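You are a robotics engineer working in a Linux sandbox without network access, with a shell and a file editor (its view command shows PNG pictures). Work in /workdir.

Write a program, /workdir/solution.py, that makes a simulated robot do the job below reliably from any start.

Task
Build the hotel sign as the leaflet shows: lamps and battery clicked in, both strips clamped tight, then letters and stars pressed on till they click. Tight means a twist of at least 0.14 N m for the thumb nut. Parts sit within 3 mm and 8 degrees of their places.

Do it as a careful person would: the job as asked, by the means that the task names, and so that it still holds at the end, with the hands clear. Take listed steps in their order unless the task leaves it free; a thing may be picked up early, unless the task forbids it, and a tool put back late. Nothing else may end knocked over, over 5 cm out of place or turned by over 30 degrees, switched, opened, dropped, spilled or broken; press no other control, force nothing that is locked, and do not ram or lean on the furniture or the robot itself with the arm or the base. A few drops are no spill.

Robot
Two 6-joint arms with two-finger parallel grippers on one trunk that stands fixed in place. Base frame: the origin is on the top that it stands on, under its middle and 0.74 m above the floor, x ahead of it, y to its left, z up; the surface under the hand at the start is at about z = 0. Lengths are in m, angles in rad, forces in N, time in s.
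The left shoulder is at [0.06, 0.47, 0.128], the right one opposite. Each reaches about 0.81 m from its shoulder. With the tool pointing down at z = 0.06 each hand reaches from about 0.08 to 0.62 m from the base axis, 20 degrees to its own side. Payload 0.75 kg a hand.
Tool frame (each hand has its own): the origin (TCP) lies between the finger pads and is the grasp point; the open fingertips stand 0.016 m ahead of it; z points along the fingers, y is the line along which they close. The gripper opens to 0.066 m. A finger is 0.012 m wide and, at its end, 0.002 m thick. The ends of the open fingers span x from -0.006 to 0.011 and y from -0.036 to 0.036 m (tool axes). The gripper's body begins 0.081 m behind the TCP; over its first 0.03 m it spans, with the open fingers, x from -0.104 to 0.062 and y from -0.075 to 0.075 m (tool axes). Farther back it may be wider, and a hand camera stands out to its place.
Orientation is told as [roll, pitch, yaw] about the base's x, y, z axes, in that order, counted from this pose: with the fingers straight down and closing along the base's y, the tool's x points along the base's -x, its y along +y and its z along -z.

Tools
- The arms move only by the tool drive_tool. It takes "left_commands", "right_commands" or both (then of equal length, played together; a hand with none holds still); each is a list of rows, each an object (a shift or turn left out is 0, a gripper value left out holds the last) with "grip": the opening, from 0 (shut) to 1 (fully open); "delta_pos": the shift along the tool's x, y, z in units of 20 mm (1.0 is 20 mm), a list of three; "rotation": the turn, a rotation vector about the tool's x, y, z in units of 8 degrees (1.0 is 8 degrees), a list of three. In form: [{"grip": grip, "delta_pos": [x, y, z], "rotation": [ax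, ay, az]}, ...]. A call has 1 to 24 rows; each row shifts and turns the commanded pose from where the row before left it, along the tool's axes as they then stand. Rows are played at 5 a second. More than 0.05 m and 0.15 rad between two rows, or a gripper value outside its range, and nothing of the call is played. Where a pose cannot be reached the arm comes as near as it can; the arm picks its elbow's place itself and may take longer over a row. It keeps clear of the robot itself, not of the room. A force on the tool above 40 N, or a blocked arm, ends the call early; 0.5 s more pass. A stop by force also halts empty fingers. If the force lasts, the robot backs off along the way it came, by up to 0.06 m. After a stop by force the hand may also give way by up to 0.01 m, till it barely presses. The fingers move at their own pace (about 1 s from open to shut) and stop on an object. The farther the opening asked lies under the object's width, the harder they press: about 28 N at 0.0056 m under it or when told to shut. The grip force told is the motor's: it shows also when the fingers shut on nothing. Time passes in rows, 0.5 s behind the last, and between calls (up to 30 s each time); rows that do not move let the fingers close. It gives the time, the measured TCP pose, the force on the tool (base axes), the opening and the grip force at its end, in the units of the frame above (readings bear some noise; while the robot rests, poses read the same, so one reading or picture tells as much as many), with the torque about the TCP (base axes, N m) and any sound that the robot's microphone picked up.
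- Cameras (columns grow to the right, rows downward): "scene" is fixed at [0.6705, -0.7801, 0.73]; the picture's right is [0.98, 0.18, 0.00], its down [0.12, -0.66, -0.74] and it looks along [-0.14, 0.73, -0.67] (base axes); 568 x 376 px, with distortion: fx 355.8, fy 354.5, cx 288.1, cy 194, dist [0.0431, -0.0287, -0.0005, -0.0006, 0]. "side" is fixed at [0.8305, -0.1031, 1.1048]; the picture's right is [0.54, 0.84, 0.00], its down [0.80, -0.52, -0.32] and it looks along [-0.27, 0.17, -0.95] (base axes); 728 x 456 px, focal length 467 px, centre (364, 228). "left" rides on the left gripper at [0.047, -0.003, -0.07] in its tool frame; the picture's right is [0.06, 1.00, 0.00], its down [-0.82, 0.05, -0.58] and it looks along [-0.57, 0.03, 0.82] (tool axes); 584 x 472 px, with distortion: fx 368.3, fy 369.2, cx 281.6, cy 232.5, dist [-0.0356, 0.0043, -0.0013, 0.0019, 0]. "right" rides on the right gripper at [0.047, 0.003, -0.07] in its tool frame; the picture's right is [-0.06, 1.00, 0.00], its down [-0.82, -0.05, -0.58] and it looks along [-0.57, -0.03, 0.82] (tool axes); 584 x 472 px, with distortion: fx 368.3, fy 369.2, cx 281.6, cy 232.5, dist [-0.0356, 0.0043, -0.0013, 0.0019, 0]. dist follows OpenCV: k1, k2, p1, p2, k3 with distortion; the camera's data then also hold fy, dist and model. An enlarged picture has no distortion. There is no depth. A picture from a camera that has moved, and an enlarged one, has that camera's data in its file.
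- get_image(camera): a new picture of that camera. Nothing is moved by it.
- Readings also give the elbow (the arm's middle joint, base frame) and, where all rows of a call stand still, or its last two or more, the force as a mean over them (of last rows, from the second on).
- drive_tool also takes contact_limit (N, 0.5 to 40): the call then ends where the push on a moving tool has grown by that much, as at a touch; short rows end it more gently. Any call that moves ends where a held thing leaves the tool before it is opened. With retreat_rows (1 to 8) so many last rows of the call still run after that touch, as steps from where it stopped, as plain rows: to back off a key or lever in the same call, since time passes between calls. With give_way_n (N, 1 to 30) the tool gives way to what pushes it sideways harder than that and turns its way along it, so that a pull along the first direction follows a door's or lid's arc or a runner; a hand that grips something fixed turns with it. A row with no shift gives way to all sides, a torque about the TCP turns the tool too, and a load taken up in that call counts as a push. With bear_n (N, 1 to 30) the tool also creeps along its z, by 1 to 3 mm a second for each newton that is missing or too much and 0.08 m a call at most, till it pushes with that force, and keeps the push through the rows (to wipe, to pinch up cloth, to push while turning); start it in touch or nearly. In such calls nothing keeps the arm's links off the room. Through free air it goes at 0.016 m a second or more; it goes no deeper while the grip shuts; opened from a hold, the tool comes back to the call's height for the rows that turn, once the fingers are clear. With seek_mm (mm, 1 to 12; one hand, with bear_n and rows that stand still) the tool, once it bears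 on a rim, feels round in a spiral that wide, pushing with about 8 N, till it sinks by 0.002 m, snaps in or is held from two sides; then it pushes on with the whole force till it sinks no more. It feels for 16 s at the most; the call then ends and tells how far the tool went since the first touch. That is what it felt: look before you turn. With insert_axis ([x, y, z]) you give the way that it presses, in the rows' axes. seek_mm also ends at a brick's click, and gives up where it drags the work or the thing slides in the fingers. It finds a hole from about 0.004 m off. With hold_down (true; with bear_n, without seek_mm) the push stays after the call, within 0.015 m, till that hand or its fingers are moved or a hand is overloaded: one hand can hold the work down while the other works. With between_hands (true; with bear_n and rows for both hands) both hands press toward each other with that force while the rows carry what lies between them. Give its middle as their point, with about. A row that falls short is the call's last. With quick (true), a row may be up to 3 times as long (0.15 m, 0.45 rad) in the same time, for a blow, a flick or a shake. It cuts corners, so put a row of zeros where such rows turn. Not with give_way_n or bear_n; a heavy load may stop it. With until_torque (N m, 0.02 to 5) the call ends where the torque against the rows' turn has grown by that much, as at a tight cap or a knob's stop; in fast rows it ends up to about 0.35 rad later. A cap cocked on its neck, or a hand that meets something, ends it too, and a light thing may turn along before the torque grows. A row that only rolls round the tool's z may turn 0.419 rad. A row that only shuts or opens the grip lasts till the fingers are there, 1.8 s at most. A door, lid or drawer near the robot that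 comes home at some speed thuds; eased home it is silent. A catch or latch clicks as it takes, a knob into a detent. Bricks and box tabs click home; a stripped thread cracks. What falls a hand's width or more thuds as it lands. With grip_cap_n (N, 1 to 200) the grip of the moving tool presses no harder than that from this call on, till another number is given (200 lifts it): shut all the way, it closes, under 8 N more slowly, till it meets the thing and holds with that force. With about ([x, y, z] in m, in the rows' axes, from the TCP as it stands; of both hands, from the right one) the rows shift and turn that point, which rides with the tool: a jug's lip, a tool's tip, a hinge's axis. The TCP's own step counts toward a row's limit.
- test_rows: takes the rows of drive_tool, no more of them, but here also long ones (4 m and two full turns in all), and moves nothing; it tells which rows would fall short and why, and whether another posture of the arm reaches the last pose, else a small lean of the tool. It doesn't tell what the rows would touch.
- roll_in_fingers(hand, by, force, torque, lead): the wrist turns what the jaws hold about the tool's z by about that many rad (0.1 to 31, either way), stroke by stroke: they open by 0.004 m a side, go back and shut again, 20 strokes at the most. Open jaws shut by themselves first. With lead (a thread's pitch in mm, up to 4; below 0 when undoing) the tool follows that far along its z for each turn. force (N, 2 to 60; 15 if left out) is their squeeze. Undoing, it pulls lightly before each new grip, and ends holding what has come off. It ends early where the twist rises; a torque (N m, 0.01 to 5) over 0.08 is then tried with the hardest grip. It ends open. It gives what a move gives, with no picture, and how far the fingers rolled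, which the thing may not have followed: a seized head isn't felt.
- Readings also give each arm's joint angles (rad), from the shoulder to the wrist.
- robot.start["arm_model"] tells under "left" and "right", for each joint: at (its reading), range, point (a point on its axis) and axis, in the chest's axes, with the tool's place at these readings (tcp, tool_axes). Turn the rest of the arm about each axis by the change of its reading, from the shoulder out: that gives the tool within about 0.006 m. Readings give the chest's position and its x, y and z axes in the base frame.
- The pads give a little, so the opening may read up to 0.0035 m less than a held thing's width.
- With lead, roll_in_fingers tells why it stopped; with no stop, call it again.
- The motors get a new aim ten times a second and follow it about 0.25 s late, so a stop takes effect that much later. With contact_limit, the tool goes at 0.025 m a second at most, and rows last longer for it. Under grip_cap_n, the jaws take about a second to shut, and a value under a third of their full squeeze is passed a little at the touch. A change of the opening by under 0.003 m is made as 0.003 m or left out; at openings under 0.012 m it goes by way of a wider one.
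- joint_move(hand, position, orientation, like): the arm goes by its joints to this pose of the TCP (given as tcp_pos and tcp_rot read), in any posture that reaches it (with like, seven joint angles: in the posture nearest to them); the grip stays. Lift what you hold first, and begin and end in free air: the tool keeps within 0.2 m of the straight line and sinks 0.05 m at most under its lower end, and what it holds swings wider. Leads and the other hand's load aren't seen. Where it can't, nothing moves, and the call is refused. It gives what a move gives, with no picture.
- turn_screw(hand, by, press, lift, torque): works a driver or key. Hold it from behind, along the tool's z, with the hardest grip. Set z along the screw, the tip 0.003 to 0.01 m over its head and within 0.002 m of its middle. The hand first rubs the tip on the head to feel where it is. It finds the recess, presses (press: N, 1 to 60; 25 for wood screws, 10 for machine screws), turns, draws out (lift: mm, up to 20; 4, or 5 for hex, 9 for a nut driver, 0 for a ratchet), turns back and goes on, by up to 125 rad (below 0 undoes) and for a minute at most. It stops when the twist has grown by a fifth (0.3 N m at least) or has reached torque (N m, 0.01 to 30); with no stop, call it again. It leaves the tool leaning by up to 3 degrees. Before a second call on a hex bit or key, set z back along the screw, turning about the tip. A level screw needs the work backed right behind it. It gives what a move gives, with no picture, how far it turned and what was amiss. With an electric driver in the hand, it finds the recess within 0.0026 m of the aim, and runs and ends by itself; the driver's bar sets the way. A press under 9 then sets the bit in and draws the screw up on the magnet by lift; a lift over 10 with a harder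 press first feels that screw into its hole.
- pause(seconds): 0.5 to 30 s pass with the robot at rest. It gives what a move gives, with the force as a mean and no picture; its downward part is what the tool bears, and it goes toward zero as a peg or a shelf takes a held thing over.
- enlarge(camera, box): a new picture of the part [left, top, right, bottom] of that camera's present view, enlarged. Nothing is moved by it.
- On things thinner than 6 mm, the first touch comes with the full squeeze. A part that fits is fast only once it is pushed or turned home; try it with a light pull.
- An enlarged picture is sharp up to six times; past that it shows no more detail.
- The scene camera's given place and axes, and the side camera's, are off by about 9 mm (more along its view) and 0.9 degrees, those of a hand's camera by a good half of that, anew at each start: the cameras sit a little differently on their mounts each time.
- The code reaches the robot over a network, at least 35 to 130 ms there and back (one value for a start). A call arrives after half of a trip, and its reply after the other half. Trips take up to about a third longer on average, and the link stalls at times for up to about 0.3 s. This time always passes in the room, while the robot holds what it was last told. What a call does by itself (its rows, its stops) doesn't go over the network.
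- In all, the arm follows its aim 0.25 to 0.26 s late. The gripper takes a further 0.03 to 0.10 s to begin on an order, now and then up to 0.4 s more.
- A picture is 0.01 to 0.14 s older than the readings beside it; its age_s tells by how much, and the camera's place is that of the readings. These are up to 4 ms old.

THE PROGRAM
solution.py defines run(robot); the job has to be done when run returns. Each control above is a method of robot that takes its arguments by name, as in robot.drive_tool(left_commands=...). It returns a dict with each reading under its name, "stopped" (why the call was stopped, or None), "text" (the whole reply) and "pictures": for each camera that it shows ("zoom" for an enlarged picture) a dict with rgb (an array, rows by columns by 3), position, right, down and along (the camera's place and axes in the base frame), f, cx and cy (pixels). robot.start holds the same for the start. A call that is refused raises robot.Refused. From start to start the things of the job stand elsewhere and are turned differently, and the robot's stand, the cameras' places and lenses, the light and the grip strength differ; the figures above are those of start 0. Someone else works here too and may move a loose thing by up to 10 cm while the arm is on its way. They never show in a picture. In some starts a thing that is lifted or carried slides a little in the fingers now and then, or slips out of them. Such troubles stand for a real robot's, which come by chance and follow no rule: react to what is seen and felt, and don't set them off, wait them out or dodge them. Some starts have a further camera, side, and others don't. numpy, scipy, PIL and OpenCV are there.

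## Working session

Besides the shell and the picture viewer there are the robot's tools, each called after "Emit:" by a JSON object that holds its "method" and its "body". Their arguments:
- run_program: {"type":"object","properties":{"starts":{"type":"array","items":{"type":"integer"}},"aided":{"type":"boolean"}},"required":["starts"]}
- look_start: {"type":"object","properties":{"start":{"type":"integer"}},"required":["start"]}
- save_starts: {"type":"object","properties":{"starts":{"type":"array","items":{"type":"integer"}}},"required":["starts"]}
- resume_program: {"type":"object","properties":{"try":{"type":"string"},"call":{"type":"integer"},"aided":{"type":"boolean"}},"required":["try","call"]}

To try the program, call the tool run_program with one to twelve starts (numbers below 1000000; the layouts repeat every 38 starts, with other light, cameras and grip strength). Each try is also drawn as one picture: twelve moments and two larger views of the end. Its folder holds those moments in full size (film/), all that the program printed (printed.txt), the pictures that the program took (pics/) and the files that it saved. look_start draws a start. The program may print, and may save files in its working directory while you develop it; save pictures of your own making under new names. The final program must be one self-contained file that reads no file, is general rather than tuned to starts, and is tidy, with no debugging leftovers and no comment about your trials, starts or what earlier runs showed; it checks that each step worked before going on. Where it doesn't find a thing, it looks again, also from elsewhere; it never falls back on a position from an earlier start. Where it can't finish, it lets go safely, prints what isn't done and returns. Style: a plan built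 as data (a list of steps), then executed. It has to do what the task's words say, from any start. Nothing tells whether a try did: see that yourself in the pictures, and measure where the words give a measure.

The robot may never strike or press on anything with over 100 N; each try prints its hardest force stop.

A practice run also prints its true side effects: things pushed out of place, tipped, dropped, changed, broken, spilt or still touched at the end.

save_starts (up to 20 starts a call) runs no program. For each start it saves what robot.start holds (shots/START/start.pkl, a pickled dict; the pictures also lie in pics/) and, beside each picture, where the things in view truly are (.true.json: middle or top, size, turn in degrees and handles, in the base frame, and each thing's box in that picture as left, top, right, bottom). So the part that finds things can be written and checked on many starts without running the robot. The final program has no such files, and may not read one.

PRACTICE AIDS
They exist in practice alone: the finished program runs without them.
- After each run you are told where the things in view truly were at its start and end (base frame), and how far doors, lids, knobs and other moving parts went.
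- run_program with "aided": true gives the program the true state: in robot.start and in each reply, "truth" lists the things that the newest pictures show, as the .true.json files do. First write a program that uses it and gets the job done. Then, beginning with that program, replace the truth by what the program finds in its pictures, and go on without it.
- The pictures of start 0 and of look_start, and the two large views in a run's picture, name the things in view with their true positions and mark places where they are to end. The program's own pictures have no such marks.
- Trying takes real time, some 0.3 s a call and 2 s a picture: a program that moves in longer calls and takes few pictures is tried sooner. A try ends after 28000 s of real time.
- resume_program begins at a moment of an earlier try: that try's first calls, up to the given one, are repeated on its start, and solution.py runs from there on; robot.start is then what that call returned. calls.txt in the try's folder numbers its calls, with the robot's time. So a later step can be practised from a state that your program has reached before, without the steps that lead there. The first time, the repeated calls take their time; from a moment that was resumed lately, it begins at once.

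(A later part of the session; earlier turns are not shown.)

```bash
cd /workdir; cat src/h_plan.py
```

```text
# ---------------------------------------------------------------- choosing grips and ways

def either_height(*grips):
    return [(x, y, z, way, width, dislike + extra) for x, y, way, width, dislike in grips
            for z, extra in ((5, 0), (7, 0.3))]


# Where the fingertips go (mm), the direction in which they close (degrees), the width, the dislike.
STRIP_GRIPS = [(0, 0, 0.3, 90, 50, 0)]
CASE_GRIPS = [(x, 0, 12, 90, 26, 0) for x in (-105, -55, 0, 55, 105)] \
    + [(x, y, 13, 0, 21, 0.3) for x in (-131.5, 131.5) for y in (-ROW, ROW)]
GRIPS = {
    "lamp": either_height((0, 0, 90, 18, 0), (0, 0, 0, 42, 0.2)),
    "battery": either_height((0, 0, 90, 28, 0), (0, 0, 0, 56, 0.3)),
    "letter strip": STRIP_GRIPS,
    "star strip": STRIP_GRIPS,
    "bar": [(0, 0, -0.5, 0, 20, 0), (0, 0, 1.5, 0, 20, 0.2)],
    "nut": [(0, 0, 4, way, 22, 0) for way in range(0, 180, 30)],
    "H": either_height((0, 0, 0, 34, 0), (-12, 0, 90, 40, 2), (12, 0, 90, 40, 2)),
    "O": either_height((0, 0, 0, 34, 0), (0, 0, 90, 40, 0.1)),
    "T": either_height((0, 0, 90, 40, 0), (0, 0, 0, 10, 0.2)),
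    "E": either_height((-10, 0, 90, 40, 0), (-2.5, 0, 0, 29, 0.6)),
    "L": either_height((-11, 0, 90, 40, 0), (-12, 2, 0, 10, 0.2)),
    "star": [(3 * math.cos(way * DEG), 3 * math.sin(way * DEG), 4.5, way, 32, 0) for way in range(90, 450, 72)],
}
LAID = RAILED + ("nut",)
LEANS = np.array([0, 8, 15, 22, 28, 33, 37, 40, 43, 46, 55, 62, 70])
RELAY, DRAG = 1.5, 2.0
STRIDE, FOOTING = 0.015, 0.13
OUTLINE = Shape(14).mark(box(-142, 142, -61, 61), 15, ANY).solid(box(0, 1, 0, 1), 0).done().point
SPIN, NUT_GRIP = np.arange(-2.8, 2.81, 0.2), 7.5 * MM


def holds_of(grips, most=46):
    """Frames of the tool on a thing, with the width and the dislike of each."""
    x, y, z, way, width, dislike = np.array(grips, float).T
    leans = LEANS[LEANS <= most] * DEG
    k, flip, lean = every(np.arange(len(x)), (-90, 90), np.r_[-leans[1:], leans])
    T = tool_at(stack(x[k], y[k], z[k] + 4 * np.abs(np.sin(lean))) * MM, (way[k] + flip) * DEG, lean)
    return shifted(T, T[:, :3, 2] * (3.5 * MM, 3.5 * MM, 0)), width[k] * MM, dislike[k]


def firmness(kind, holds, slack=0.0):
    """How little these holds are liked for setting a thing in; infinite where they aren't a proper grip."""
    x, y, z, way, _, dislike = np.array(GRIPS[kind], float).T
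    pad = apply(holds, [TIP - UP * 3.5 * MM])[:, 0] / MM
    closing = np.c_[np.cos(way * DEG), np.sin(way * DEG), 0 * way]
    if kind == "nut":
        square, aside = np.abs(holds[:, 2:3, 1]) < 0.1, np.linalg.norm(pad[:, :2], axis=1, keepdims=True) + 0 * x
    else:
        square = np.abs(holds[:, :3, 1] @ closing.T) > math.cos((7 + slack) * DEG)
        aside = np.abs((pad[:, :1] - x) * closing[:, 1] - (pad[:, 1:2] - y) * closing[:, 0])
    along, higher = aside < 5.5 + slack + 8 * (kind in RAILED), np.abs(pad[:, 2:] - 3.2 - z)
    return np.where(square & along & (higher < 3.2 + slack / 2 + 2.3 * (kind in LAID)), dislike, np.inf).min(1)


def sticking_out(holds):
    """How far the fingertips stand out below a thing with each of these holds."""
    return np.maximum(-apply(holds, np.array(FINGER[:2]) * MM)[..., 2].min(-1), 0)


def turns_of(kind):
    fold = SYMMETRY.get(kind, 1)
    return flat(0, 0, 0, np.arange(fold) * TURN / fold)


def onto(base, step):
    """Poses in the plane, as x, y and yaw, that lie at these steps from a base."""
    c, s = np.cos(base[..., 2]), np.sin(base[..., 2])
    return base + stack(c * step[..., 0] - s * step[..., 1], s * step[..., 0] + c * step[..., 1], step[..., 2])


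def drags_of(grips):
    """Where the case goes, step by step, when it is dragged by each grip in each direction. The grip
    can't twist it against its friction, so it is given the turn that it takes by itself."""
    x, y = np.array(grips)[:, None, :2].transpose(2, 0, 1) * MM
    dx, dy = STRIDE * np.cos(np.arange(16) * TURN / 16), STRIDE * np.sin(np.arange(16) * TURN / 16)
    turn = (x * dy - y * dx) / (FOOTING ** 2 + x ** 2 + y ** 2)
    poses = [np.zeros(turn.shape + (3,))]
    for _ in range(15):
        poses.append(onto(poses[-1], onto(stack(x + dx, y + dy, turn), stack(-x, -y, 0.0))))
    return np.stack(poses[1:], 2)


def longest_run(good):
    edges = np.flatnonzero(np.diff(np.r_[0, good, 0])).reshape(-1, 2)
    return slice(*max(edges, key=np.ptp, default=(0, 0)))


def reach(hand, T, opening, relief):
    """How awkward it is to come down to these poses of the tool."""
    lean = np.arccos(np.clip(-T[..., 2, 2], -1, 1)) / (30 * DEG)
    cost = relief.cost(hand, T, opening) + lean ** 2 * np.where(T[..., 2, 0] < 0, 0.7, 0.35)
    cost += 2 * np.abs(T[..., 2, 1])
    reached = np.isfinite(cost)
    cost[reached] += 0.3 * relief.cost(hand, above(T[reached], CLEAR), OPEN)
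    return cost


class Ease:
    """A table of how awkward it is for a hand to grip at each place, for each direction in which the
    fingers close, and to turn a nut there. Only the leaflet counts as being in the way."""

    CORNER, CELL, FINE, WORST = np.array([0.225, -0.5]), 0.025, 4, 9.0

    def __init__(self, hand, leaflets):
        x, y, way, lean = np.meshgrid(np.arange(22), np.arange(41), np.arange(24) * 15 * DEG,
                                      np.array([0, -15, 15, -28, 28, -37, 35]) * DEG, indexing="ij", sparse=True)
        relief, R = Relief(leaflets), tool_at((0, 0, 0), way + TURN / 4, lean)
        tips = stack(x, y, 0) * self.CELL + np.r_[self.CORNER, 0.025]
        cost = np.array([reach(hand, shifted(R[0], row), 45 * MM, relief) for row in tips])
        upright = cost[..., 0]
        share = np.isfinite(upright).mean(-1)
        spin = np.where(share > 0.33, 2 * upright.min(-1) + 2 * (1 - share), np.inf)
        cost = cost.min(-1).reshape(22, 41, 2, 12).min(2)
        table = np.minimum(np.dstack([cost, cost.min(-1), spin]), self.WORST).astype(np.float32)
        self.table = ndimage.zoom(table, [((n - 1) * self.FINE + 1) / n for n in (22, 41)] + [1], order=1)

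    def at(self, xy, column):
        i, j = np.moveaxis(np.rint((xy[..., :2] - self.CORNER) * (self.FINE / self.CELL)).astype(int), -1, 0)
        inside = (i >= 0) & (i < self.table.shape[0]) & (j >= 0) & (j < self.table.shape[1])
        return np.where(inside, self.table[i * inside, j * inside, column], self.WORST)

    def grip(self, xy, way=None):
        return self.at(xy, 12 if way is None else np.rint(way / (15 * DEG)).astype(int) % 12)

    def spin(self, xy):
        return self.at(xy, 13)


class Planner(Scout):
    """Weighs grips, places to put a thing down on its way, and places for the case."""

    def look_round(self):
        self.survey()
        self.ease = {hand: Ease(hand, self.world.of("leaflet")) for hand in self.hands}

    def picks(self, hand, thing):
        """Poses of the tool for taking a thing, with their openings, widths and costs."""
        toppled = tilt_of(thing.pose) > TOPPLED
        holds, width, dislike = holds_of(GRIPS[thing.kind], 70 if toppled else 46)
        ways = [(thing.pose, 15 * MM, 0), (thing.pose, 7 * MM, 0.5)]
        if not toppled and thing.kind not in RAILED:
            upright = flat(*thing.middle[:2], thing.pose[2, 3], yaw_of(thing.pose))
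            nearer = unit((hand.shoulder - thing.middle) * (1, 1, 0)) * MM
            ways += [(shifted(upright, short * nearer) @ flat(0, 0, 0, twist * DEG), 22 * MM, 0.6 + abs(twist) / 15 + short / 4)
                     for twist in (-30, -15, 0, 15, 30) for short in (0, 7)]
        T = np.concatenate([pose @ holds for pose, _, _ in ways])
        opening = np.concatenate([np.minimum(width + extra, OPEN) for _, extra, _ in ways])
        cost = np.concatenate([0.3 * dislike + extra for _, _, extra in ways])
        P = apply(thing.pose, thing.shape.point)
        sunk = np.clip(np.percentile(self.world.ground().height(P) - P[:, 2], 95), 0, 3 * MM)
        cost += reach(hand, shifted(T, UP * sunk), opening, self.world.relief(thing))
        good = np.isfinite(cost)
        return T[good], opening[good], np.tile(width, len(ways))[good], cost[good]

    def seating(self, hand, kind, holds, width, seat, relief):
        """Costs of setting a thing in with these holds, for each way round that it fits."""
        cost = np.tile(firmness(kind, holds), (len(turns_of(kind)), 1))
        firm = np.isfinite(cost[0])
        lift = UP * (sticking_out(holds[firm])[:, None] + 2 * MM) * (kind in LAID)
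        cost[:, firm] += 2 * reach(hand, shifted(seat @ turns_of(kind)[:, None] @ holds[firm], lift), width[firm] + 4 * MM, relief)
        return cost

    def spots(self, radius, *without):
        """Level places within the working area that have this much room round them."""
        relief = self.world.relief(*without)
        height = relief.maps[0] * np.float32(relief.STEP)
        even = cv2.morphologyEx(height, cv2.MORPH_GRADIENT, np.ones((3, 3))) < 1.5 * MM
        room = cv2.distanceTransform((even & (height < 9 * MM)).astype(np.uint8), cv2.DIST_L2, 3) * MM
        P = stack(*every(np.arange(0.30, 0.62, 0.0125), np.arange(-0.42, 0.43, 0.0125)), 0)
        j, i = np.round((P[:, :2] - relief.corner) / MM).astype(int).T
        P[:, 2] = height[i, j]
        good = (room[i, j] > radius + 6 * MM) & (relief.from_leaflet(P) > radius + 0.02)
        return P[good], 20 * np.maximum(radius + 0.03 - room[i, j][good], 0)

    def rests(self, giver, thing, seat):
        """Poses in which a hand may put a thing down, and what it costs to go on from each to the seat."""
        kind, relief, chosen = thing.kind, self.world.relief(thing), []
        places, tight = self.spots(min(norm(thing.shape.high), 0.032), thing)
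        for taker in self.hands:
            for k in np.argsort(self.ease[giver].grip(places) + self.ease[taker].grip(places) + tight):
                if len(chosen) < (7 if taker is self.left else 12) and all(norm(places[k] - c) > 0.03 for c in chosen):
                    chosen.append(places[k])
        k, yaw = every(np.arange(len(chosen)), np.arange(18) * 20 * DEG)
        poses = flat(*np.reshape(chosen, (-1, 3))[k].T, yaw)
        under = relief.height(apply(poses, thing.shape.point[::5]), 2)
        poses = poses[(np.abs(under - poses[:, 2:3, 3]) < 1.5 * MM).all(1)]
        holds, width, _ = holds_of(GRIPS[kind], 37)
        cost = np.full(len(poses), np.inf if seat is not None else 0.0)
        for hand in self.hands if seat is not None else ():
            last = self.seating(hand, kind, holds, width, seat, relief).min(0)
            best = [i for i in np.argsort(last)[:16] if np.isfinite(last[i])]
            take = reach(hand, poses[:, None] @ holds[best], np.minimum(width[best] + 15 * MM, OPEN), relief)
            cost = np.minimum(cost, (take + last[best]).min(1, initial=np.inf))
        poses, cost = poses[np.isfinite(cost)], cost[np.isfinite(cost)] + RELAY
        if tilt_of(thing.pose) > TOPPLED:
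            rocked = frame(rx(np.array([-25, 25]) * DEG), UP * thing.shape.high[1] * math.sin(25 * DEG))
            poses, cost = (poses[:, None] @ rocked).reshape(-1, 4, 4), np.repeat(cost, 2)
        return poses, cost

    def onward(self, hand, thing, holds, width, before, seat, reluctance=0.0):
        """The best way on with one of these holds: its cost, the hold's index, the pose to bring the
        thing to, and the turn in its seat, which is None if that pose is only a rest."""
        relief, best = self.world.relief(thing), (np.inf, None, None, None)
        if seat is not None and len(holds):
            cost = before + self.seating(hand, thing.kind, holds, width, seat, relief)
            turn, k = np.unravel_index(cost.argmin(), cost.shape)
            if np.isfinite(cost.min()):
                best = cost.min(), k, seat @ turns_of(thing.kind)[turn], turns_of(thing.kind)[turn]
        if len(holds) and best[0] > before.min() + RELAY + 0.5 + reluctance:
            poses, after = self.rests(hand, thing, seat)
            some = np.argsort(before)[:60]
            poses = shifted(poses[:, None], sticking_out(holds[some])[:, None] * UP)
            cost = reach(hand, poses @ holds[some], np.minimum(width[some] + 10 * MM, OPEN), relief)
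            cost += before[some] + after[:, None] + reluctance
            if cost.min(initial=np.inf) < best[0]:
                rest, k = np.unravel_index(cost.argmin(), cost.shape)
                best = cost.min(), some[k], poses[rest, k], None
        return best

    def route(self, thing, seat):
        """The best start for bringing a thing to its seat: hand, pose of the tool and opening."""
        best = np.inf, (None, None, None)
        for hand in sorted(self.hands, key=lambda h: norm(h.shoulder - thing.middle)):
            T, opening, width, cost = self.picks(hand, thing)
            cost += 0.1 * np.abs(hand.ik(T) - hand.q).max(1, initial=0)
            if cost.min(initial=np.inf) < best[0]:
                total, k, _, _ = self.onward(hand, thing, inv(thing.pose) @ T, width, cost, seat)
                if total < best[0]:
                    best = total, (hand, T[k], opening[k])
        return best[1]

    def spindle(self, hand, seat, relief):
        """Joint angles that turn the upright tool about a nut, as far as it is free to, and their cost."""
        q = np.tile(hand.ik(frame(DOWN, seat[:3, 3] + UP * (TIP[2] + NUT_GRIP))), (len(SPIN), 1))
        q[:, 5] = SPIN
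        cost = relief.cost(hand, hand.fk(q), 34 * MM)
        run = longest_run(np.isfinite(cost))
        if run.stop - run.start < 8 or norm(hand.fk(q[0])[:2, 3] - seat[:2, 3]) > MM:
            return q[:0], np.inf
        return q[run], 2 * cost[run].mean() + 2 * (1 - len(cost[run]) / len(SPIN))

    # the case

    def case_grips(self):
        strips = [(x, seat[1, 3] / MM, RIM + 0.5, 90, 50, 0) for kind, seat in self.world.built
                  if kind in RAILED[:2] for x in (-95, -45, 0, 45, 95)]
        return strips or CASE_GRIPS

    def crowding(self, relief, xy, yaw):
        """How close the case comes to other things at these places: 0 with room round it, 40 and more touching."""
        P = apply(flat(xy[..., 0], xy[..., 1], 0, yaw), OUTLINE)
        gap = relief.from_leaflet(P).min(-1)
        hits = [(relief.height(P, margin) > MM).any(-1) | (gap < 0.012 + MARGINS[margin] * MM) for margin in (1, 3, 5)]
        outside = (P[..., 0].min(-1) < 0.26) | (xy[..., 0] > 0.62) | (np.abs(P[..., 1]).max(-1) > 0.4)
        return 40 * hits[0] + 6 * (hits[1] | outside) + 0.5 * hits[2]

    def labour(self, jobs, xy, yaw):
        """How hard it is to set these parts in with the case at each of these places."""
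        places, tight = self.spots(0.027, self.case)
        shared = np.min([sum(self.ease[hand].grip(places, way * DEG) for hand in self.hands)
                         for way in range(0, 180, 15)], 0) + tight
        cases, relay = flat(xy[..., 0], xy[..., 1], 0, yaw), np.full(yaw.shape, 20.0)
        for k in np.argsort(shared)[:200:3]:
            covered = (np.abs(((places[k] - cases[..., None, :3, 3]) @ cases[..., :3, :2])[..., 0, :]) < (0.18, 0.10)).all(-1)
            relay = np.where(covered, relay, np.minimum(relay, RELAY + shared[k]))
        total = 0
        for kind, seat in jobs:
            owner, point = self.nearer(self.home(kind)), (cases @ seat[:, 3])[..., :2]
            passing = relay + 5 * (kind in RAILED[:2]) + 2 * (kind == "bar")
            ways = {way: dislike for _, _, _, way, _, dislike in sorted(GRIPS[kind], key=lambda g: -g[5])}
            total += np.min([2 * self.ease[hand].grip(point, yaw + way * DEG) + dislike + passing * (hand is not owner)
                             for hand in self.hands for way, dislike in ways.items()], 0)
            if kind == "nut":
                total += 2 * np.min([self.ease[hand].spin(point) for hand in self.hands], 0)
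        return total

    def case_moves(self, jobs, later):
        """Drags of the case that lead, in a few of them, to where these jobs are easier, best first.
        The jobs of later on count too, as the case is easier to shift than to turn."""
        relief, here, grips = self.world.relief(self.case), self.case.pose, self.case_grips()
        size, cell = np.array([45, 45, 48]), np.array([0.0125, 0.0125, TURN / 48])
        start = np.r_[here[:2, 3], yaw_of(here)]
        grid = start + (stack(*np.indices(size)) - size // 2) * cell
        toll = np.array([self.crowding(relief, row[..., :2], row[..., 2]) for row in grid])
        free, goal = toll < (1 if (toll < 1).sum() > 300 else 7), np.full(size, np.inf)
        free[tuple(size // 2)] = True
        for some in [jobs] + later:
            labour = np.full(size, 200.0)
            labour[free] = self.labour(some, grid[free][:, :2], grid[free][:, 2])
            goal = np.where(free, labour, np.inf) if some is jobs else goal + np.minimum(
                labour, np.minimum(labour.min((0, 1)) + 2 * DRAG, labour.min() + 6 * DRAG))
        slips, points, ways = drags_of(grips), np.array(grips)[:, None, None, :2] * MM, np.array(grips)[:, 3, None, None] * DEG
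        states, spent, first, best = start[None], np.zeros(1), None, {}
        for _ in range(4):
            ends = onto(states[:, None, None, None], slips)
            index = np.rint((ends - start) / cell).astype(int) + size // 2
            index = np.ravel_multi_index(np.moveaxis(index, -1, 0), size, mode=("clip", "clip", "wrap"))
            tips = onto(ends, np.concatenate([points, ways[..., None]], -1))
            awkward = np.min([np.maximum.accumulate(self.ease[hand].grip(tips, tips[..., 2]), -1) for hand in self.hands], 0)
            cost = DRAG + awkward * np.where(awkward > 4, 5, 0.7) + np.cumsum(0.03 + 0.05 * toll.ravel()[index], -1)
            cost = (spent[:, None, None, None] + cost).reshape(len(states), -1)
            first = np.arange(cost.size)[None] if first is None else np.broadcast_to(first[:, None], cost.shape)
            cost, first, index, ends = cost.ravel(), first.ravel(), index.ravel(), ends.reshape(-1, 3)
            total = cost + goal.ravel()[index]
            for k in np.argsort(total)[:3000]:
                best[first[k]] = min(total[k], best.get(first[k], np.inf))
            order = np.flatnonzero(np.isfinite(total))
            if not len(order):
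                break
            order = order[np.argsort(cost[order])]
            coarse = np.ravel_multi_index(np.array(np.unravel_index(index[order], size)) // 2, size)
            order = order[np.unique(coarse, return_index=True)[1]]
            order = order[np.argsort(cost[order] + 0.15 * goal.ravel()[index[order]])[:250]]
            states, spent, first = ends[order], cost[order], first[order]
        for action in sorted(best, key=best.get)[:80]:
            grip, way, last = np.unravel_index(action, slips.shape[:3])
            yield best[action] - goal[tuple(size // 2)], grips[grip], onto(start, slips[grip, way, :last + 1])

    def case_drag(self, jobs, later, urgency):
        """The best drag that a hand can really make: hand, hold, width and the poses of the case; or None."""
        relief = self.world.relief(self.case)
        for loss, grip, path in self.case_moves(jobs, later):
            if loss > urgency:
                break
            crowding = self.crowding(relief, path[:, :2], path[:, 2])
            if crowding[2:].max(initial=0) < 40 and crowding[-1] <= max(crowding[0], 6.5):
                holds, width, _ = holds_of([grip], 40)
                poses, opening, options = flat(path[:, 0], path[:, 1], 0, path[:, 2]), min(width[0] + 12 * MM, OPEN), []
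                for hand in self.hands:
                    cost = reach(hand, self.case.pose @ holds, opening, self.world.relief())
                    for k in np.flatnonzero(np.isfinite(cost)):
                        T = poses @ holds[k]
                        if np.abs(np.diff(hand.ik(T), axis=0)).max(initial=0) < 1:
                            options.append((cost[k] + reach(hand, T, opening, relief).max(), hand, holds[k]))
                cost, hand, hold = min(options, key=lambda option: option[0], default=(np.inf, None, None))
                if np.isfinite(cost):
                    return hand, hold, width[0], poses
        return None
```

```bash
cd /workdir; cat src/i_build.py
```

```text
# ---------------------------------------------------------------- handling the parts

# How far above its seat a part first meets its pegs (mm), and how far below that it is surely on them.
ENTRY = {"lamp": (7.4, 4), "battery": (7.4, 4), "letter strip": (13, 7), "star strip": (13, 7), "bar": (20, 7),
         "nut": (12, 6), "star": (7, 4), **dict.fromkeys(OUTLINES, (7, 4))}
THUMB = {"O": [(-12, 0), (12, 0)], "E": [(-12, 0), (-12, 0)], "L": [(-12, 5), (3, -15)]}
FEELING = np.array([(0, 0), (0, 0), (0.8, 0), (-0.8, 0), (0, 0.8), (0, -0.8)]) * MM
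PAD = frame(p=UP * 3.5 * MM - TIP)
STILL = spread((0.5, 0.3, 0.5), (0.5, 1, 0.5))
SLID = spread((3, 1.2, 3), (2, 7, 2.5))
NEAR = spread((1.5, 1.5, 1.5), (0.5, 0.5, 0.6))
SNUG, TIGHT = 0.17, 0.27


def apart(A, B):
    """How far the ends of the case lie from each other in these two poses."""
    ends = np.array([(-END, 0, 0), (END, 0, 0)]) * MM
    return np.linalg.norm(apply(A, ends) - apply(B, ends), axis=1).max()


class Builder(Planner):
    """The skills. Each checks its result and raises Trouble if that isn't as it should be."""

    def __init__(self, robot):
        super().__init__(robot)
        self.scene = np.zeros(3)

    # seeing from near by

    def see_thing(self, hand, thing):
        fit = self.world.settle(hand.look(), thing.kind, thing.pose, spread((4, 4, 2.5), (0.5, 0.5, 2)))
        if fit.support < 0.55 or fit.share < 0.2:
            self.world.things.remove(thing)
            raise Trouble(f"the {thing.kind} isn't where it was")
        before, thing.pose = thing.pose, fit.pose
        return offset(before, fit.pose)

    def check_load(self, hand):
        if hand.width < hand.held - 3 * MM:
            raise Trouble(f"the {hand.load.kind} has slipped out of the fingers")

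    def see_load(self, hand, doubt=STILL):
        """Find how the part lies in the fingers; gives the picture with that part blanked out."""
        self.check_load(hand)
        view, load = hand.look(), hand.load
        fit = view.track(load.shape, hand.pose @ hand.hold, carry(doubt, PAD @ hand.hold))
        if fit.support < max(0.55, hand.support - 0.1):
            slid = view.track(load.shape, hand.pose @ hand.hold, carry(doubt + 2 * SLID, PAD @ hand.hold), 5)
            fit = slid if slid.support > fit.support + 0.08 else fit
        if fit.support < 0.4:
            raise Trouble(f"the {load.kind} can't be made out in the fingers")
        hand.hold, hand.support, load.pose = inv(hand.pose) @ fit.pose, fit.support, fit.pose
        view.hide(load.hull(view))
        return view

    def see_seat(self, hand, view, kind, seat, anew=False):
        """The frame of a seat, from the case and, for what goes on a strip, from that strip."""
        case = self.see_case(hand, view, NEAR * (4 if anew else 1), anew=anew)
        if case is None:
            raise Trouble("the case can't be made out")
        base = "star strip" if kind == "star" else "letter strip" if kind in OUTLINES else None
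        if base:
            for other, place in self.world.built:
                if place[2, 3] > (RIM + 2) * MM:
                    view.hide(Thing(other, case @ place).hull(view))
            place = dict(self.world.built)[base]
            fit = view.fit(SHAPES[base], case @ place, spread((0.7, 0.7, 0.3), (0.1, 0.1, 0.2)), (4, 3, 2))
            case = fit.pose @ flat(0, -np.sign(place[1, 3]) * ROW * MM, -RIM * MM)
        return case @ seat

    def sight(self, hand, seat, anew=False):
        return self.see_seat(hand, self.see_load(hand), hand.load.kind, seat, anew)

    # taking and putting down

    def come_down(self, hand, T, opening):
        hand.glide(T, grip=opening, step=0.015)
        for _ in range(3):
            miss = apply(T, TIP) - hand.tip
            if hand.reply["stopped"] or norm(miss[:2]) < 1.3 * MM and abs(miss[2]) < 2 * MM:
                break
            hand.inch(hand.tip, miss)
        if hand.reply["stopped"] or hand.tip[2] > apply(T, TIP)[2] + 5 * MM:
            raise Trouble("the fingers met something on their way down")

    def pick(self, thing, seat):
        """Take a thing in the way that suits its seat best, and give the hand that has it."""
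        self.scene = thing.middle
        for _ in range(4):
            hand, T, opening = self.route(thing, seat)
            if not hand:
                raise OutOfReach(f"no way is seen to bring the {thing.kind} to its place")
            grip = inv(thing.pose) @ T
            self.travel(hand, above(T, CLEAR))
            hand.spread()
            change = self.see_thing(hand, thing)
            if norm(change[:3]) < 8 * MM and norm(change[3:]) < 6 * DEG:
                break
        hand.glide(above(thing.pose @ grip, 0.028))
        T, before = thing.pose @ grip, thing.middle
        change = self.see_thing(hand, thing)
        if norm(change[:3]) > 12 * MM or norm(change[3:]) > 30 * DEG:
            raise Trouble(f"the {thing.kind} lies otherwise than it seemed to")
        T = thing.pose @ grip if norm(change[3:]) < 5 * DEG else shifted(T, thing.middle - before)
        if opening < hand.width - 0.01:
            hand.grip(opening)
        self.come_down(hand, T, opening)
        hand.load, hand.hold, hand.support, thing.origin = thing, inv(hand.pose) @ thing.pose, 0.0, thing.pose
        hand.grip(0)
        hand.held = max(hand.width, 8 * MM)
        self.check_load(hand)
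        self.rise(hand, 0.11 if thing.kind in RAILED[:2] else CLEAR)
        askew = not np.isfinite(firmness(thing.kind, grip[None])[0])
        self.see_load(hand, SLID + askew * spread(1, (8, 4, 15)))
        return hand

    def let_go(self, hand):
        """Open the fingers as far as there is room for, and draw the hand back."""
        thing, hand.load = hand.load, None
        openings = np.minimum(hand.width + np.array([16, 12, 8, 5]) * MM, OPEN)
        over, _ = self.world.relief(thing).gaps(hand, np.tile(above(hand.pose, 2 * MM), (4, 1, 1)), openings)
        hand.grip(openings[np.argmax(np.r_[over[1][:3] >= 0, True])])
        if thing:
            thing.pose = hand.pose @ hand.hold
        self.rise(hand)

    def put(self, hand, pose):
        thing, T = hand.load, pose @ inv(hand.hold)
        self.travel(hand, above(T, CLEAR))
        self.check_load(hand)
        self.scene = pose[:3, 3]
        hand.glide(above(T, 0.03), above(T, 0.01))
        hand.glide(above(T, -MM), step=0.004)
        self.let_go(hand)
        thing.pose = level(thing.pose, self.world.floor(thing.kind, level(thing.pose)))

    def fetch(self, kind, seat):
        """Get a part of this kind into a hand that can set it in; gives that hand and the seat as
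        turned to suit it. On the way the part may be put down and taken anew."""
        if not self.world.of(kind):
            self.hunt(kind, self.home(kind), 40)
        if not self.world.of(kind):
            raise Trouble(f"no {kind} is to be found")
        thing = min(self.world.of(kind), key=lambda t: (t.misses, min(ease.grip(t.middle) for ease in self.ease.values())))
        thing.misses += 1
        for _ in range(4):
            hand = self.pick(thing, self.case.pose @ seat)
            _, _, pose, turn = self.onward(hand, thing, inv(hand.hold)[None], np.array([hand.width]), np.zeros(1),
                                           self.case.pose @ seat, 1.0)
            if turn is not None:
                return hand, seat @ turn
            if pose is None:
                raise Trouble(f"the {kind} lies badly in the fingers")
            self.put(hand, pose)
        raise OutOfReach(f"the {kind} doesn't get into a hand that reaches its place")

    # setting in

    def heights(self, thing, target):
        """How far the lowest and the highest corner of a part's underside are over its seat."""
        x, y = every(*np.array([thing.shape.low, thing.shape.high]).T * 0.7)
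        z = apply(inv(target) @ thing.pose, stack(x, y, 0.0))[:, 2]
        return z.min(), z.max()

    def aim(self, hand, seat, target, height, aside):
        """Bring the part square over its seat, its lowest corner at this height; gives the seat's frame as seen then."""
        thing = hand.load
        for _ in range(5):
            thing.pose = hand.pose @ hand.hold
            miss = apply(target, np.r_[aside, 0]) - thing.pose[:3, 3]
            miss[2] = height - self.heights(thing, target)[0]
            turn = -yaw_of(inv(target) @ thing.pose) * (thing.kind != "nut")
            if norm(miss[:2]) + abs(turn) * norm(thing.shape.high) * 0.7 < 0.8 * MM and abs(miss[2]) < 2.5 * MM:
                break
            hand.inch(thing.pose[:3, 3], miss, turn)
            target = self.sight(hand, seat)
        return target

    def lower(self, hand, seat, target, height):
        """Lower the part straight toward this height over its seat; gives the seat's frame as seen then."""
        thing = hand.load
        thing.pose = hand.pose @ hand.hold
        miss = target[:3, 3] - thing.pose[:3, 3]
        hand.inch(thing.pose[:3, 3], np.r_[miss[:2], height - self.heights(thing, target)[1]])
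        return self.sight(hand, seat)

    def enter(self, hand, seat, finish):
        """Thread the held part onto its pegs, then let finish bring it home; try again where either fails."""
        thing, attempt = hand.load, 0
        top, depth = np.array(ENTRY[thing.kind]) * MM
        self.travel(hand, above(self.case.pose @ seat @ inv(hand.hold), CLEAR))
        self.scene = apply(self.case.pose, seat[:3, 3])
        target = self.sight(hand, seat, anew=True)
        for again in range(9):
            askew = tilt_of(inv(target) @ thing.pose) > 3 * DEG or np.ptp(self.heights(thing, target)) > 4 * MM
            for height in (top + 0.02, top + 0.006) if askew or not again else ():
                T = above(target @ inv(hand.hold), height)
                if not np.isfinite(hand.strain(T)):
                    raise Trouble(f"the place of the {thing.kind} is no longer within reach")
                hand.glide(T, step=0.015)
                target = self.sight(hand, seat)
            if not np.isfinite(firmness(thing.kind, inv(hand.hold)[None], 3)[0]):
                raise Trouble(f"the {thing.kind} has slid in the fingers")
            aside = FEELING[attempt % len(FEELING)]
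            target = self.aim(hand, seat, target, top + 0.0035, aside)
            target = self.lower(hand, seat, shifted(target, target[:3, :2] @ aside), top - depth)
            square = norm((inv(target) @ thing.pose)[:2, 3] - aside) < 1.4 * MM
            if square or self.threaded(thing, target):
                if finish(hand, seat, target, attempt):
                    return
                attempt, target = attempt + 1, self.sight(hand, seat)
            target = self.lower(hand, seat, target, top + 0.005)
        raise Trouble(f"the {thing.kind} doesn't go on")

    def threaded(self, thing, target):
        return self.heights(thing, target)[1] < (ENTRY[thing.kind][0] - 3) * MM

    def press(self, hand, point, stuck=lambda force: False):
        """Push a point of the tool down, harder and harder till the click, and keep the tool from tipping."""
        upright, extra, firmer = hand.pose[:3, :3], np.zeros(3), np.zeros(3)
        for force in (13, 20, 26, 32, 37, 44):
            if "snap" in hand.heard or hand.reply["stopped"] or stuck(force):
                break
            tipped = rlog(upright @ hand.pose[:3, :3].T)
            firmer += 0.5 * tipped
            hand.bear(apply(hand.pose, point), UP * force + extra, tipped + firmer)
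            extra += 0.6 * (UP * force - hand.force)
        hand.bear(apply(hand.pose, point), UP * 4, rlog(upright @ hand.pose[:3, :3].T) * ("snap" not in hand.heard))

    def press_held(self, hand, seat, target, attempt):
        """Press the held part down, with the hardest forces only if it has begun to go onto its pegs."""
        def stuck(force):
            hand.load.pose = hand.pose @ hand.hold
            return force > (37 if self.threaded(hand.load, target) else min(26 + 3 * attempt, 37))

        self.press(hand, TIP, stuck)
        return "snap" in hand.heard or self.threaded(hand.load, self.sight(hand, seat))

    def thumb(self, hand, thing, seat, spot):
        """Press on the top of a part that is on its pegs, with the lower edge of the shut fingertips."""
        target = self.see_laid(hand, thing, seat, 5.5 * MM)
        R, spot = (target @ inv(hand.hold))[:3, :3], np.r_[np.array(spot) * MM, thing.shape.top]
        edge = TIP + (np.clip(-R[2, 0] / (6 * DEG), -1, 1) * 5 * MM, 0, 0)
        hand.glide(frame(R, apply(thing.pose, spot) + UP * 0.02 - R @ edge), grip=32 * MM)
        self.see_laid(hand, thing, seat, 5.5 * MM)
        hand.grip(0)
        hand.glide(frame(R, apply(thing.pose, spot) + UP * 5 * MM - R @ edge), step=0.008)
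        for _ in range(4):
            point = apply(hand.pose, edge)
            miss = apply(thing.pose, spot) + UP * 2 * MM - point
            if norm(miss * (1, 1, 0.5)) < 1.2 * MM:
                break
            hand.inch(point, miss)
        self.press(hand, edge)
        self.rise(hand)

    def sink(self, hand, seat, target, attempt):
        if not self.threaded(hand.load, target):
            return False
        if hand.load.kind != "nut":
            hand.glide(above(target @ inv(hand.hold), MM), step=0.005)
        return True

    def keep(self, thing, seat):
        self.world.things.remove(thing)
        self.expected[thing.kind] -= 1
        self.world.build(self.world.built + [(thing.kind, seat)])

    # the steps

    def see_laid(self, hand, thing, seat, most):
        """Check that a part that was let go lies at most this high over its seat; gives the seat's frame."""
        if hand.width < 30 * MM or thing.kind in LAID:
            hand.spread()
        view, loose = hand.look(), spread((1, 1, 3), (1, 1, 0.5))
        fit = view.track(thing.shape, self.case.pose @ above(seat, max(most - 4 * MM, 0)), NEAR + loose)
        thing.pose = fit.pose
        view.hide(thing.hull(view))
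        camera, target = view.camera, self.see_seat(hand, view, thing.kind, seat)
        thing.pose = view.camera @ inv(camera) @ fit.pose
        if fit.support < 0.5 or norm((inv(target) @ thing.pose)[:2, 3]) > 2.5 * MM or self.heights(thing, target)[1] > most:
            raise Trouble(f"the {thing.kind} hasn't come down on its seat")
        return target

    def click(self, kind, seat):
        hand, seat = self.fetch(kind, seat)
        thing, hand.heard = hand.load, ""
        self.enter(hand, seat, self.press_held)
        self.let_go(hand)
        for spot in THUMB.get(kind, [(0, 0)] * 2) * 2:
            if "snap" not in hand.heard:
                self.thumb(hand, thing, seat, spot)
        if "snap" not in hand.heard:
            self.see_laid(hand, thing, seat, 1.3 * MM)
        self.keep(thing, seat)

    def lay(self, kind, seat):
        hand, seat = self.fetch(kind, seat)
        thing = hand.load
        self.enter(hand, seat, self.sink)
        self.let_go(hand)
        off = inv(self.see_laid(hand, thing, seat, (9 if kind == "nut" else 2.5) * MM)) @ thing.pose
        self.keep(thing, seat @ (flat(0, 0, off[2, 3]) if kind == "nut" else level(off, 0)))

    def see_nut(self, hand, seat):
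        """Where the tool's axis should end to turn the nut, and how high the nut stands over its seat."""
        view, (_, last) = hand.look(), self.world.built[-1]
        nut = Thing("nut", self.case.pose @ last)
        nut.pose = view.track(nut.shape, nut.pose, NEAR + spread((0.5, 0.5, 1.5), 0)).pose
        view.hide(nut.hull(view))
        camera, target = view.camera, self.see_seat(hand, view, "nut", seat)
        height = (inv(target) @ view.camera @ inv(camera) @ nut.pose)[2, 3]
        self.world.build(self.world.built[:-1] + [("nut", above(seat, max(height, 0)))])
        return target[:3, 3] + UP * NUT_GRIP, height

    def tighten(self, kind, seat):
        relief = self.world.relief()
        hand = min(self.hands, key=lambda h: self.spindle(h, self.case.pose @ seat, relief)[1])
        q, cost = self.spindle(hand, self.case.pose @ seat, relief)
        if not np.isfinite(cost):
            raise OutOfReach("no hand can turn the nut where it is")
        self.scene = apply(self.case.pose, seat[:3, 3])
        (first, last), upright = q[[0, -1], 5] - hand.error[5], hand.fk(q[0])
        self.travel(hand, above(upright, 0.06))
        hand.spread()
        for height in (0.025, 0.002):
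            goal, _ = self.see_nut(hand, seat)
            hand.glide(frame(upright[:3, :3], goal + UP * (TIP[2] + height)), grip=32 * MM, step=0.015)
        for _ in range(math.ceil(70 / (last - first))):
            for _ in range(3):
                goal, height = self.see_nut(hand, seat)
                point = apply(hand.pose, UP * TIP[2])
                if norm((goal - point) * (1, 1, 0.55)) < 1.4 * MM:
                    break
                hand.inch(point, goal - point)
            hand.grip(0)
            if abs(hand.width - 21 * MM) > 3 * MM:
                raise Trouble("the fingers haven't got hold of the nut")
            tight = self.twist(hand, last)
            hand.grip(32 * MM)
            if tight:
                self.rise(hand)
                if height > 2.5 * MM:
                    raise Trouble("the nut is stiff but not down")
                return self.world.build(self.world.built[:-1] + [("nut", seat)])
            for _ in range(3):
                if hand.tip[2] < goal[2] - 3.5 * MM:
                    hand.inch(hand.tip, UP * (goal[2] - hand.tip[2]))
            hand.roll(first)
        raise Trouble("the nut doesn't come tight")

    def twist(self, hand, last):
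        """Turn the nut till the wrist is at its end or it is tight, which is then told."""
        hand.roll(last, until_torque=SNUG)
        for _ in range(20):
            if hand.torque > TIGHT or hand.q[5] > last - 0.1:
                break
            hand.roll(hand.q[5] + 0.2)
        tight = hand.torque > TIGHT
        if hand.torque > 0.1:
            hand.roll(hand.q[5])
        return tight

    def bring(self, jobs, *later, urgency=0.0):
        """Drag the case to where the hands reach the places of these parts with ease."""
        for _ in range(8):
            drag, urgency = self.case_drag(jobs, list(later), urgency), 0.0
            if not drag:
                return
            self.drag(*drag)

    def drag(self, hand, hold, width, path):
        start, opening = self.case.pose, min(width + 12 * MM, OPEN)
        self.scene = start[:3, 3]
        self.travel(hand, above(start @ hold, CLEAR))
        hand.spread()
        case = self.see_seat(hand, hand.look(), "case", np.eye(4), anew=True)
        if apart(start, case) > 0.015:
            return
        hand.glide(above(case @ hold, 0.028), grip=opening)
        self.come_down(hand, self.see_seat(hand, hand.look(), "case", np.eye(4)) @ hold, opening)
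        hold = inv(self.case.pose) @ hand.pose
        hand.grip(0)
        behind = np.zeros(3)
        for part in np.array_split(path, math.ceil(len(path) / 5)) + [path[-1:]]:
            if abs(hand.width - width) > 5 * MM or hand.reply["stopped"] or apart(self.case.pose, path[-1]) < 4 * MM:
                break
            hand.glide(*shifted(part @ hold, behind + UP * 1.5 * MM), step=0.016)
            behind += (apply(part[-1] @ hold, TIP) - hand.tip) * (1, 1, 0)
            self.case.pose = level(hand.pose @ inv(hold), 0)
            self.see_case(hand, hand.look(), spread((2, 2, 1), (0.3, 0.3, 4)), anew=False)
            if apart(self.case.pose, part[-1]) > 0.025:
                break
        hand.grip(min(hand.width + 12 * MM, OPEN))
        self.rise(hand)
        self.look_at_case(hand)

    def look_at_case(self, hand):
        for slant in (25, 40, 10):
            for view in self.peek(hand, self.case.pose[:3, 3], 0.25, slant * DEG):
                if self.see_case(hand, view, spread((5, 5, 1), (0.3, 0.3, 5))) is not None:
                    return
        raise Trouble("the case can't be made out")

    def clear(self):
        for hand in self.hands:
            self.park(hand)

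    # after trouble

    def set_aside(self, hand):
        """Put down what a hand holds: on a free spot, where it came from, or else right below the hand."""
        thing = hand.load
        if hand.width > hand.held - 3 * MM:
            self.rise(hand)
            relief = self.world.relief(thing)
            _, _, pose, _ = self.onward(hand, thing, inv(hand.hold)[None], np.array([hand.width]), np.zeros(1), None)
            for pose in [pose] * (pose is not None) + [thing.origin]:
                free = (relief.height(apply(pose, thing.shape.point), 1) < pose[2, 3] + 5 * MM).all()
                if free and np.isfinite(relief.cost(hand, above(pose, 3 * MM) @ inv(hand.hold), hand.width)):
                    return self.put(hand, pose)
            P = np.vstack([apply(hand.pose @ hand.hold, thing.shape.point), hand.tip])
            hand.glide(shifted(hand.pose, -UP * (P[:, 2] - relief.height(P, 1)).min()), step=0.008)
        self.scene = hand.tip
        self.let_go(hand)
        self.world.things.remove(thing)

    def recover(self):
        """Empty the hands and look again at the case and at the place where things went wrong."""
        for hand in self.hands:
            if hand.load:
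                self.set_aside(hand)
            elif hand.tip[2] < CLEAR - 0.01:
                self.let_go(hand)
        if not self.world.of("case"):
            return
        self.look_at_case(self.nearer(self.case.middle))
        hand = self.nearer(self.scene)
        for view in self.peek(hand, self.scene * (1, 1, 0), 0.28):
            self.world.check(view)
            self.find_all([view], anywhere=True)
        for kind in self.expected:
            if kind not in FURNITURE:
                self.hunt(kind, self.scene, 6)
```

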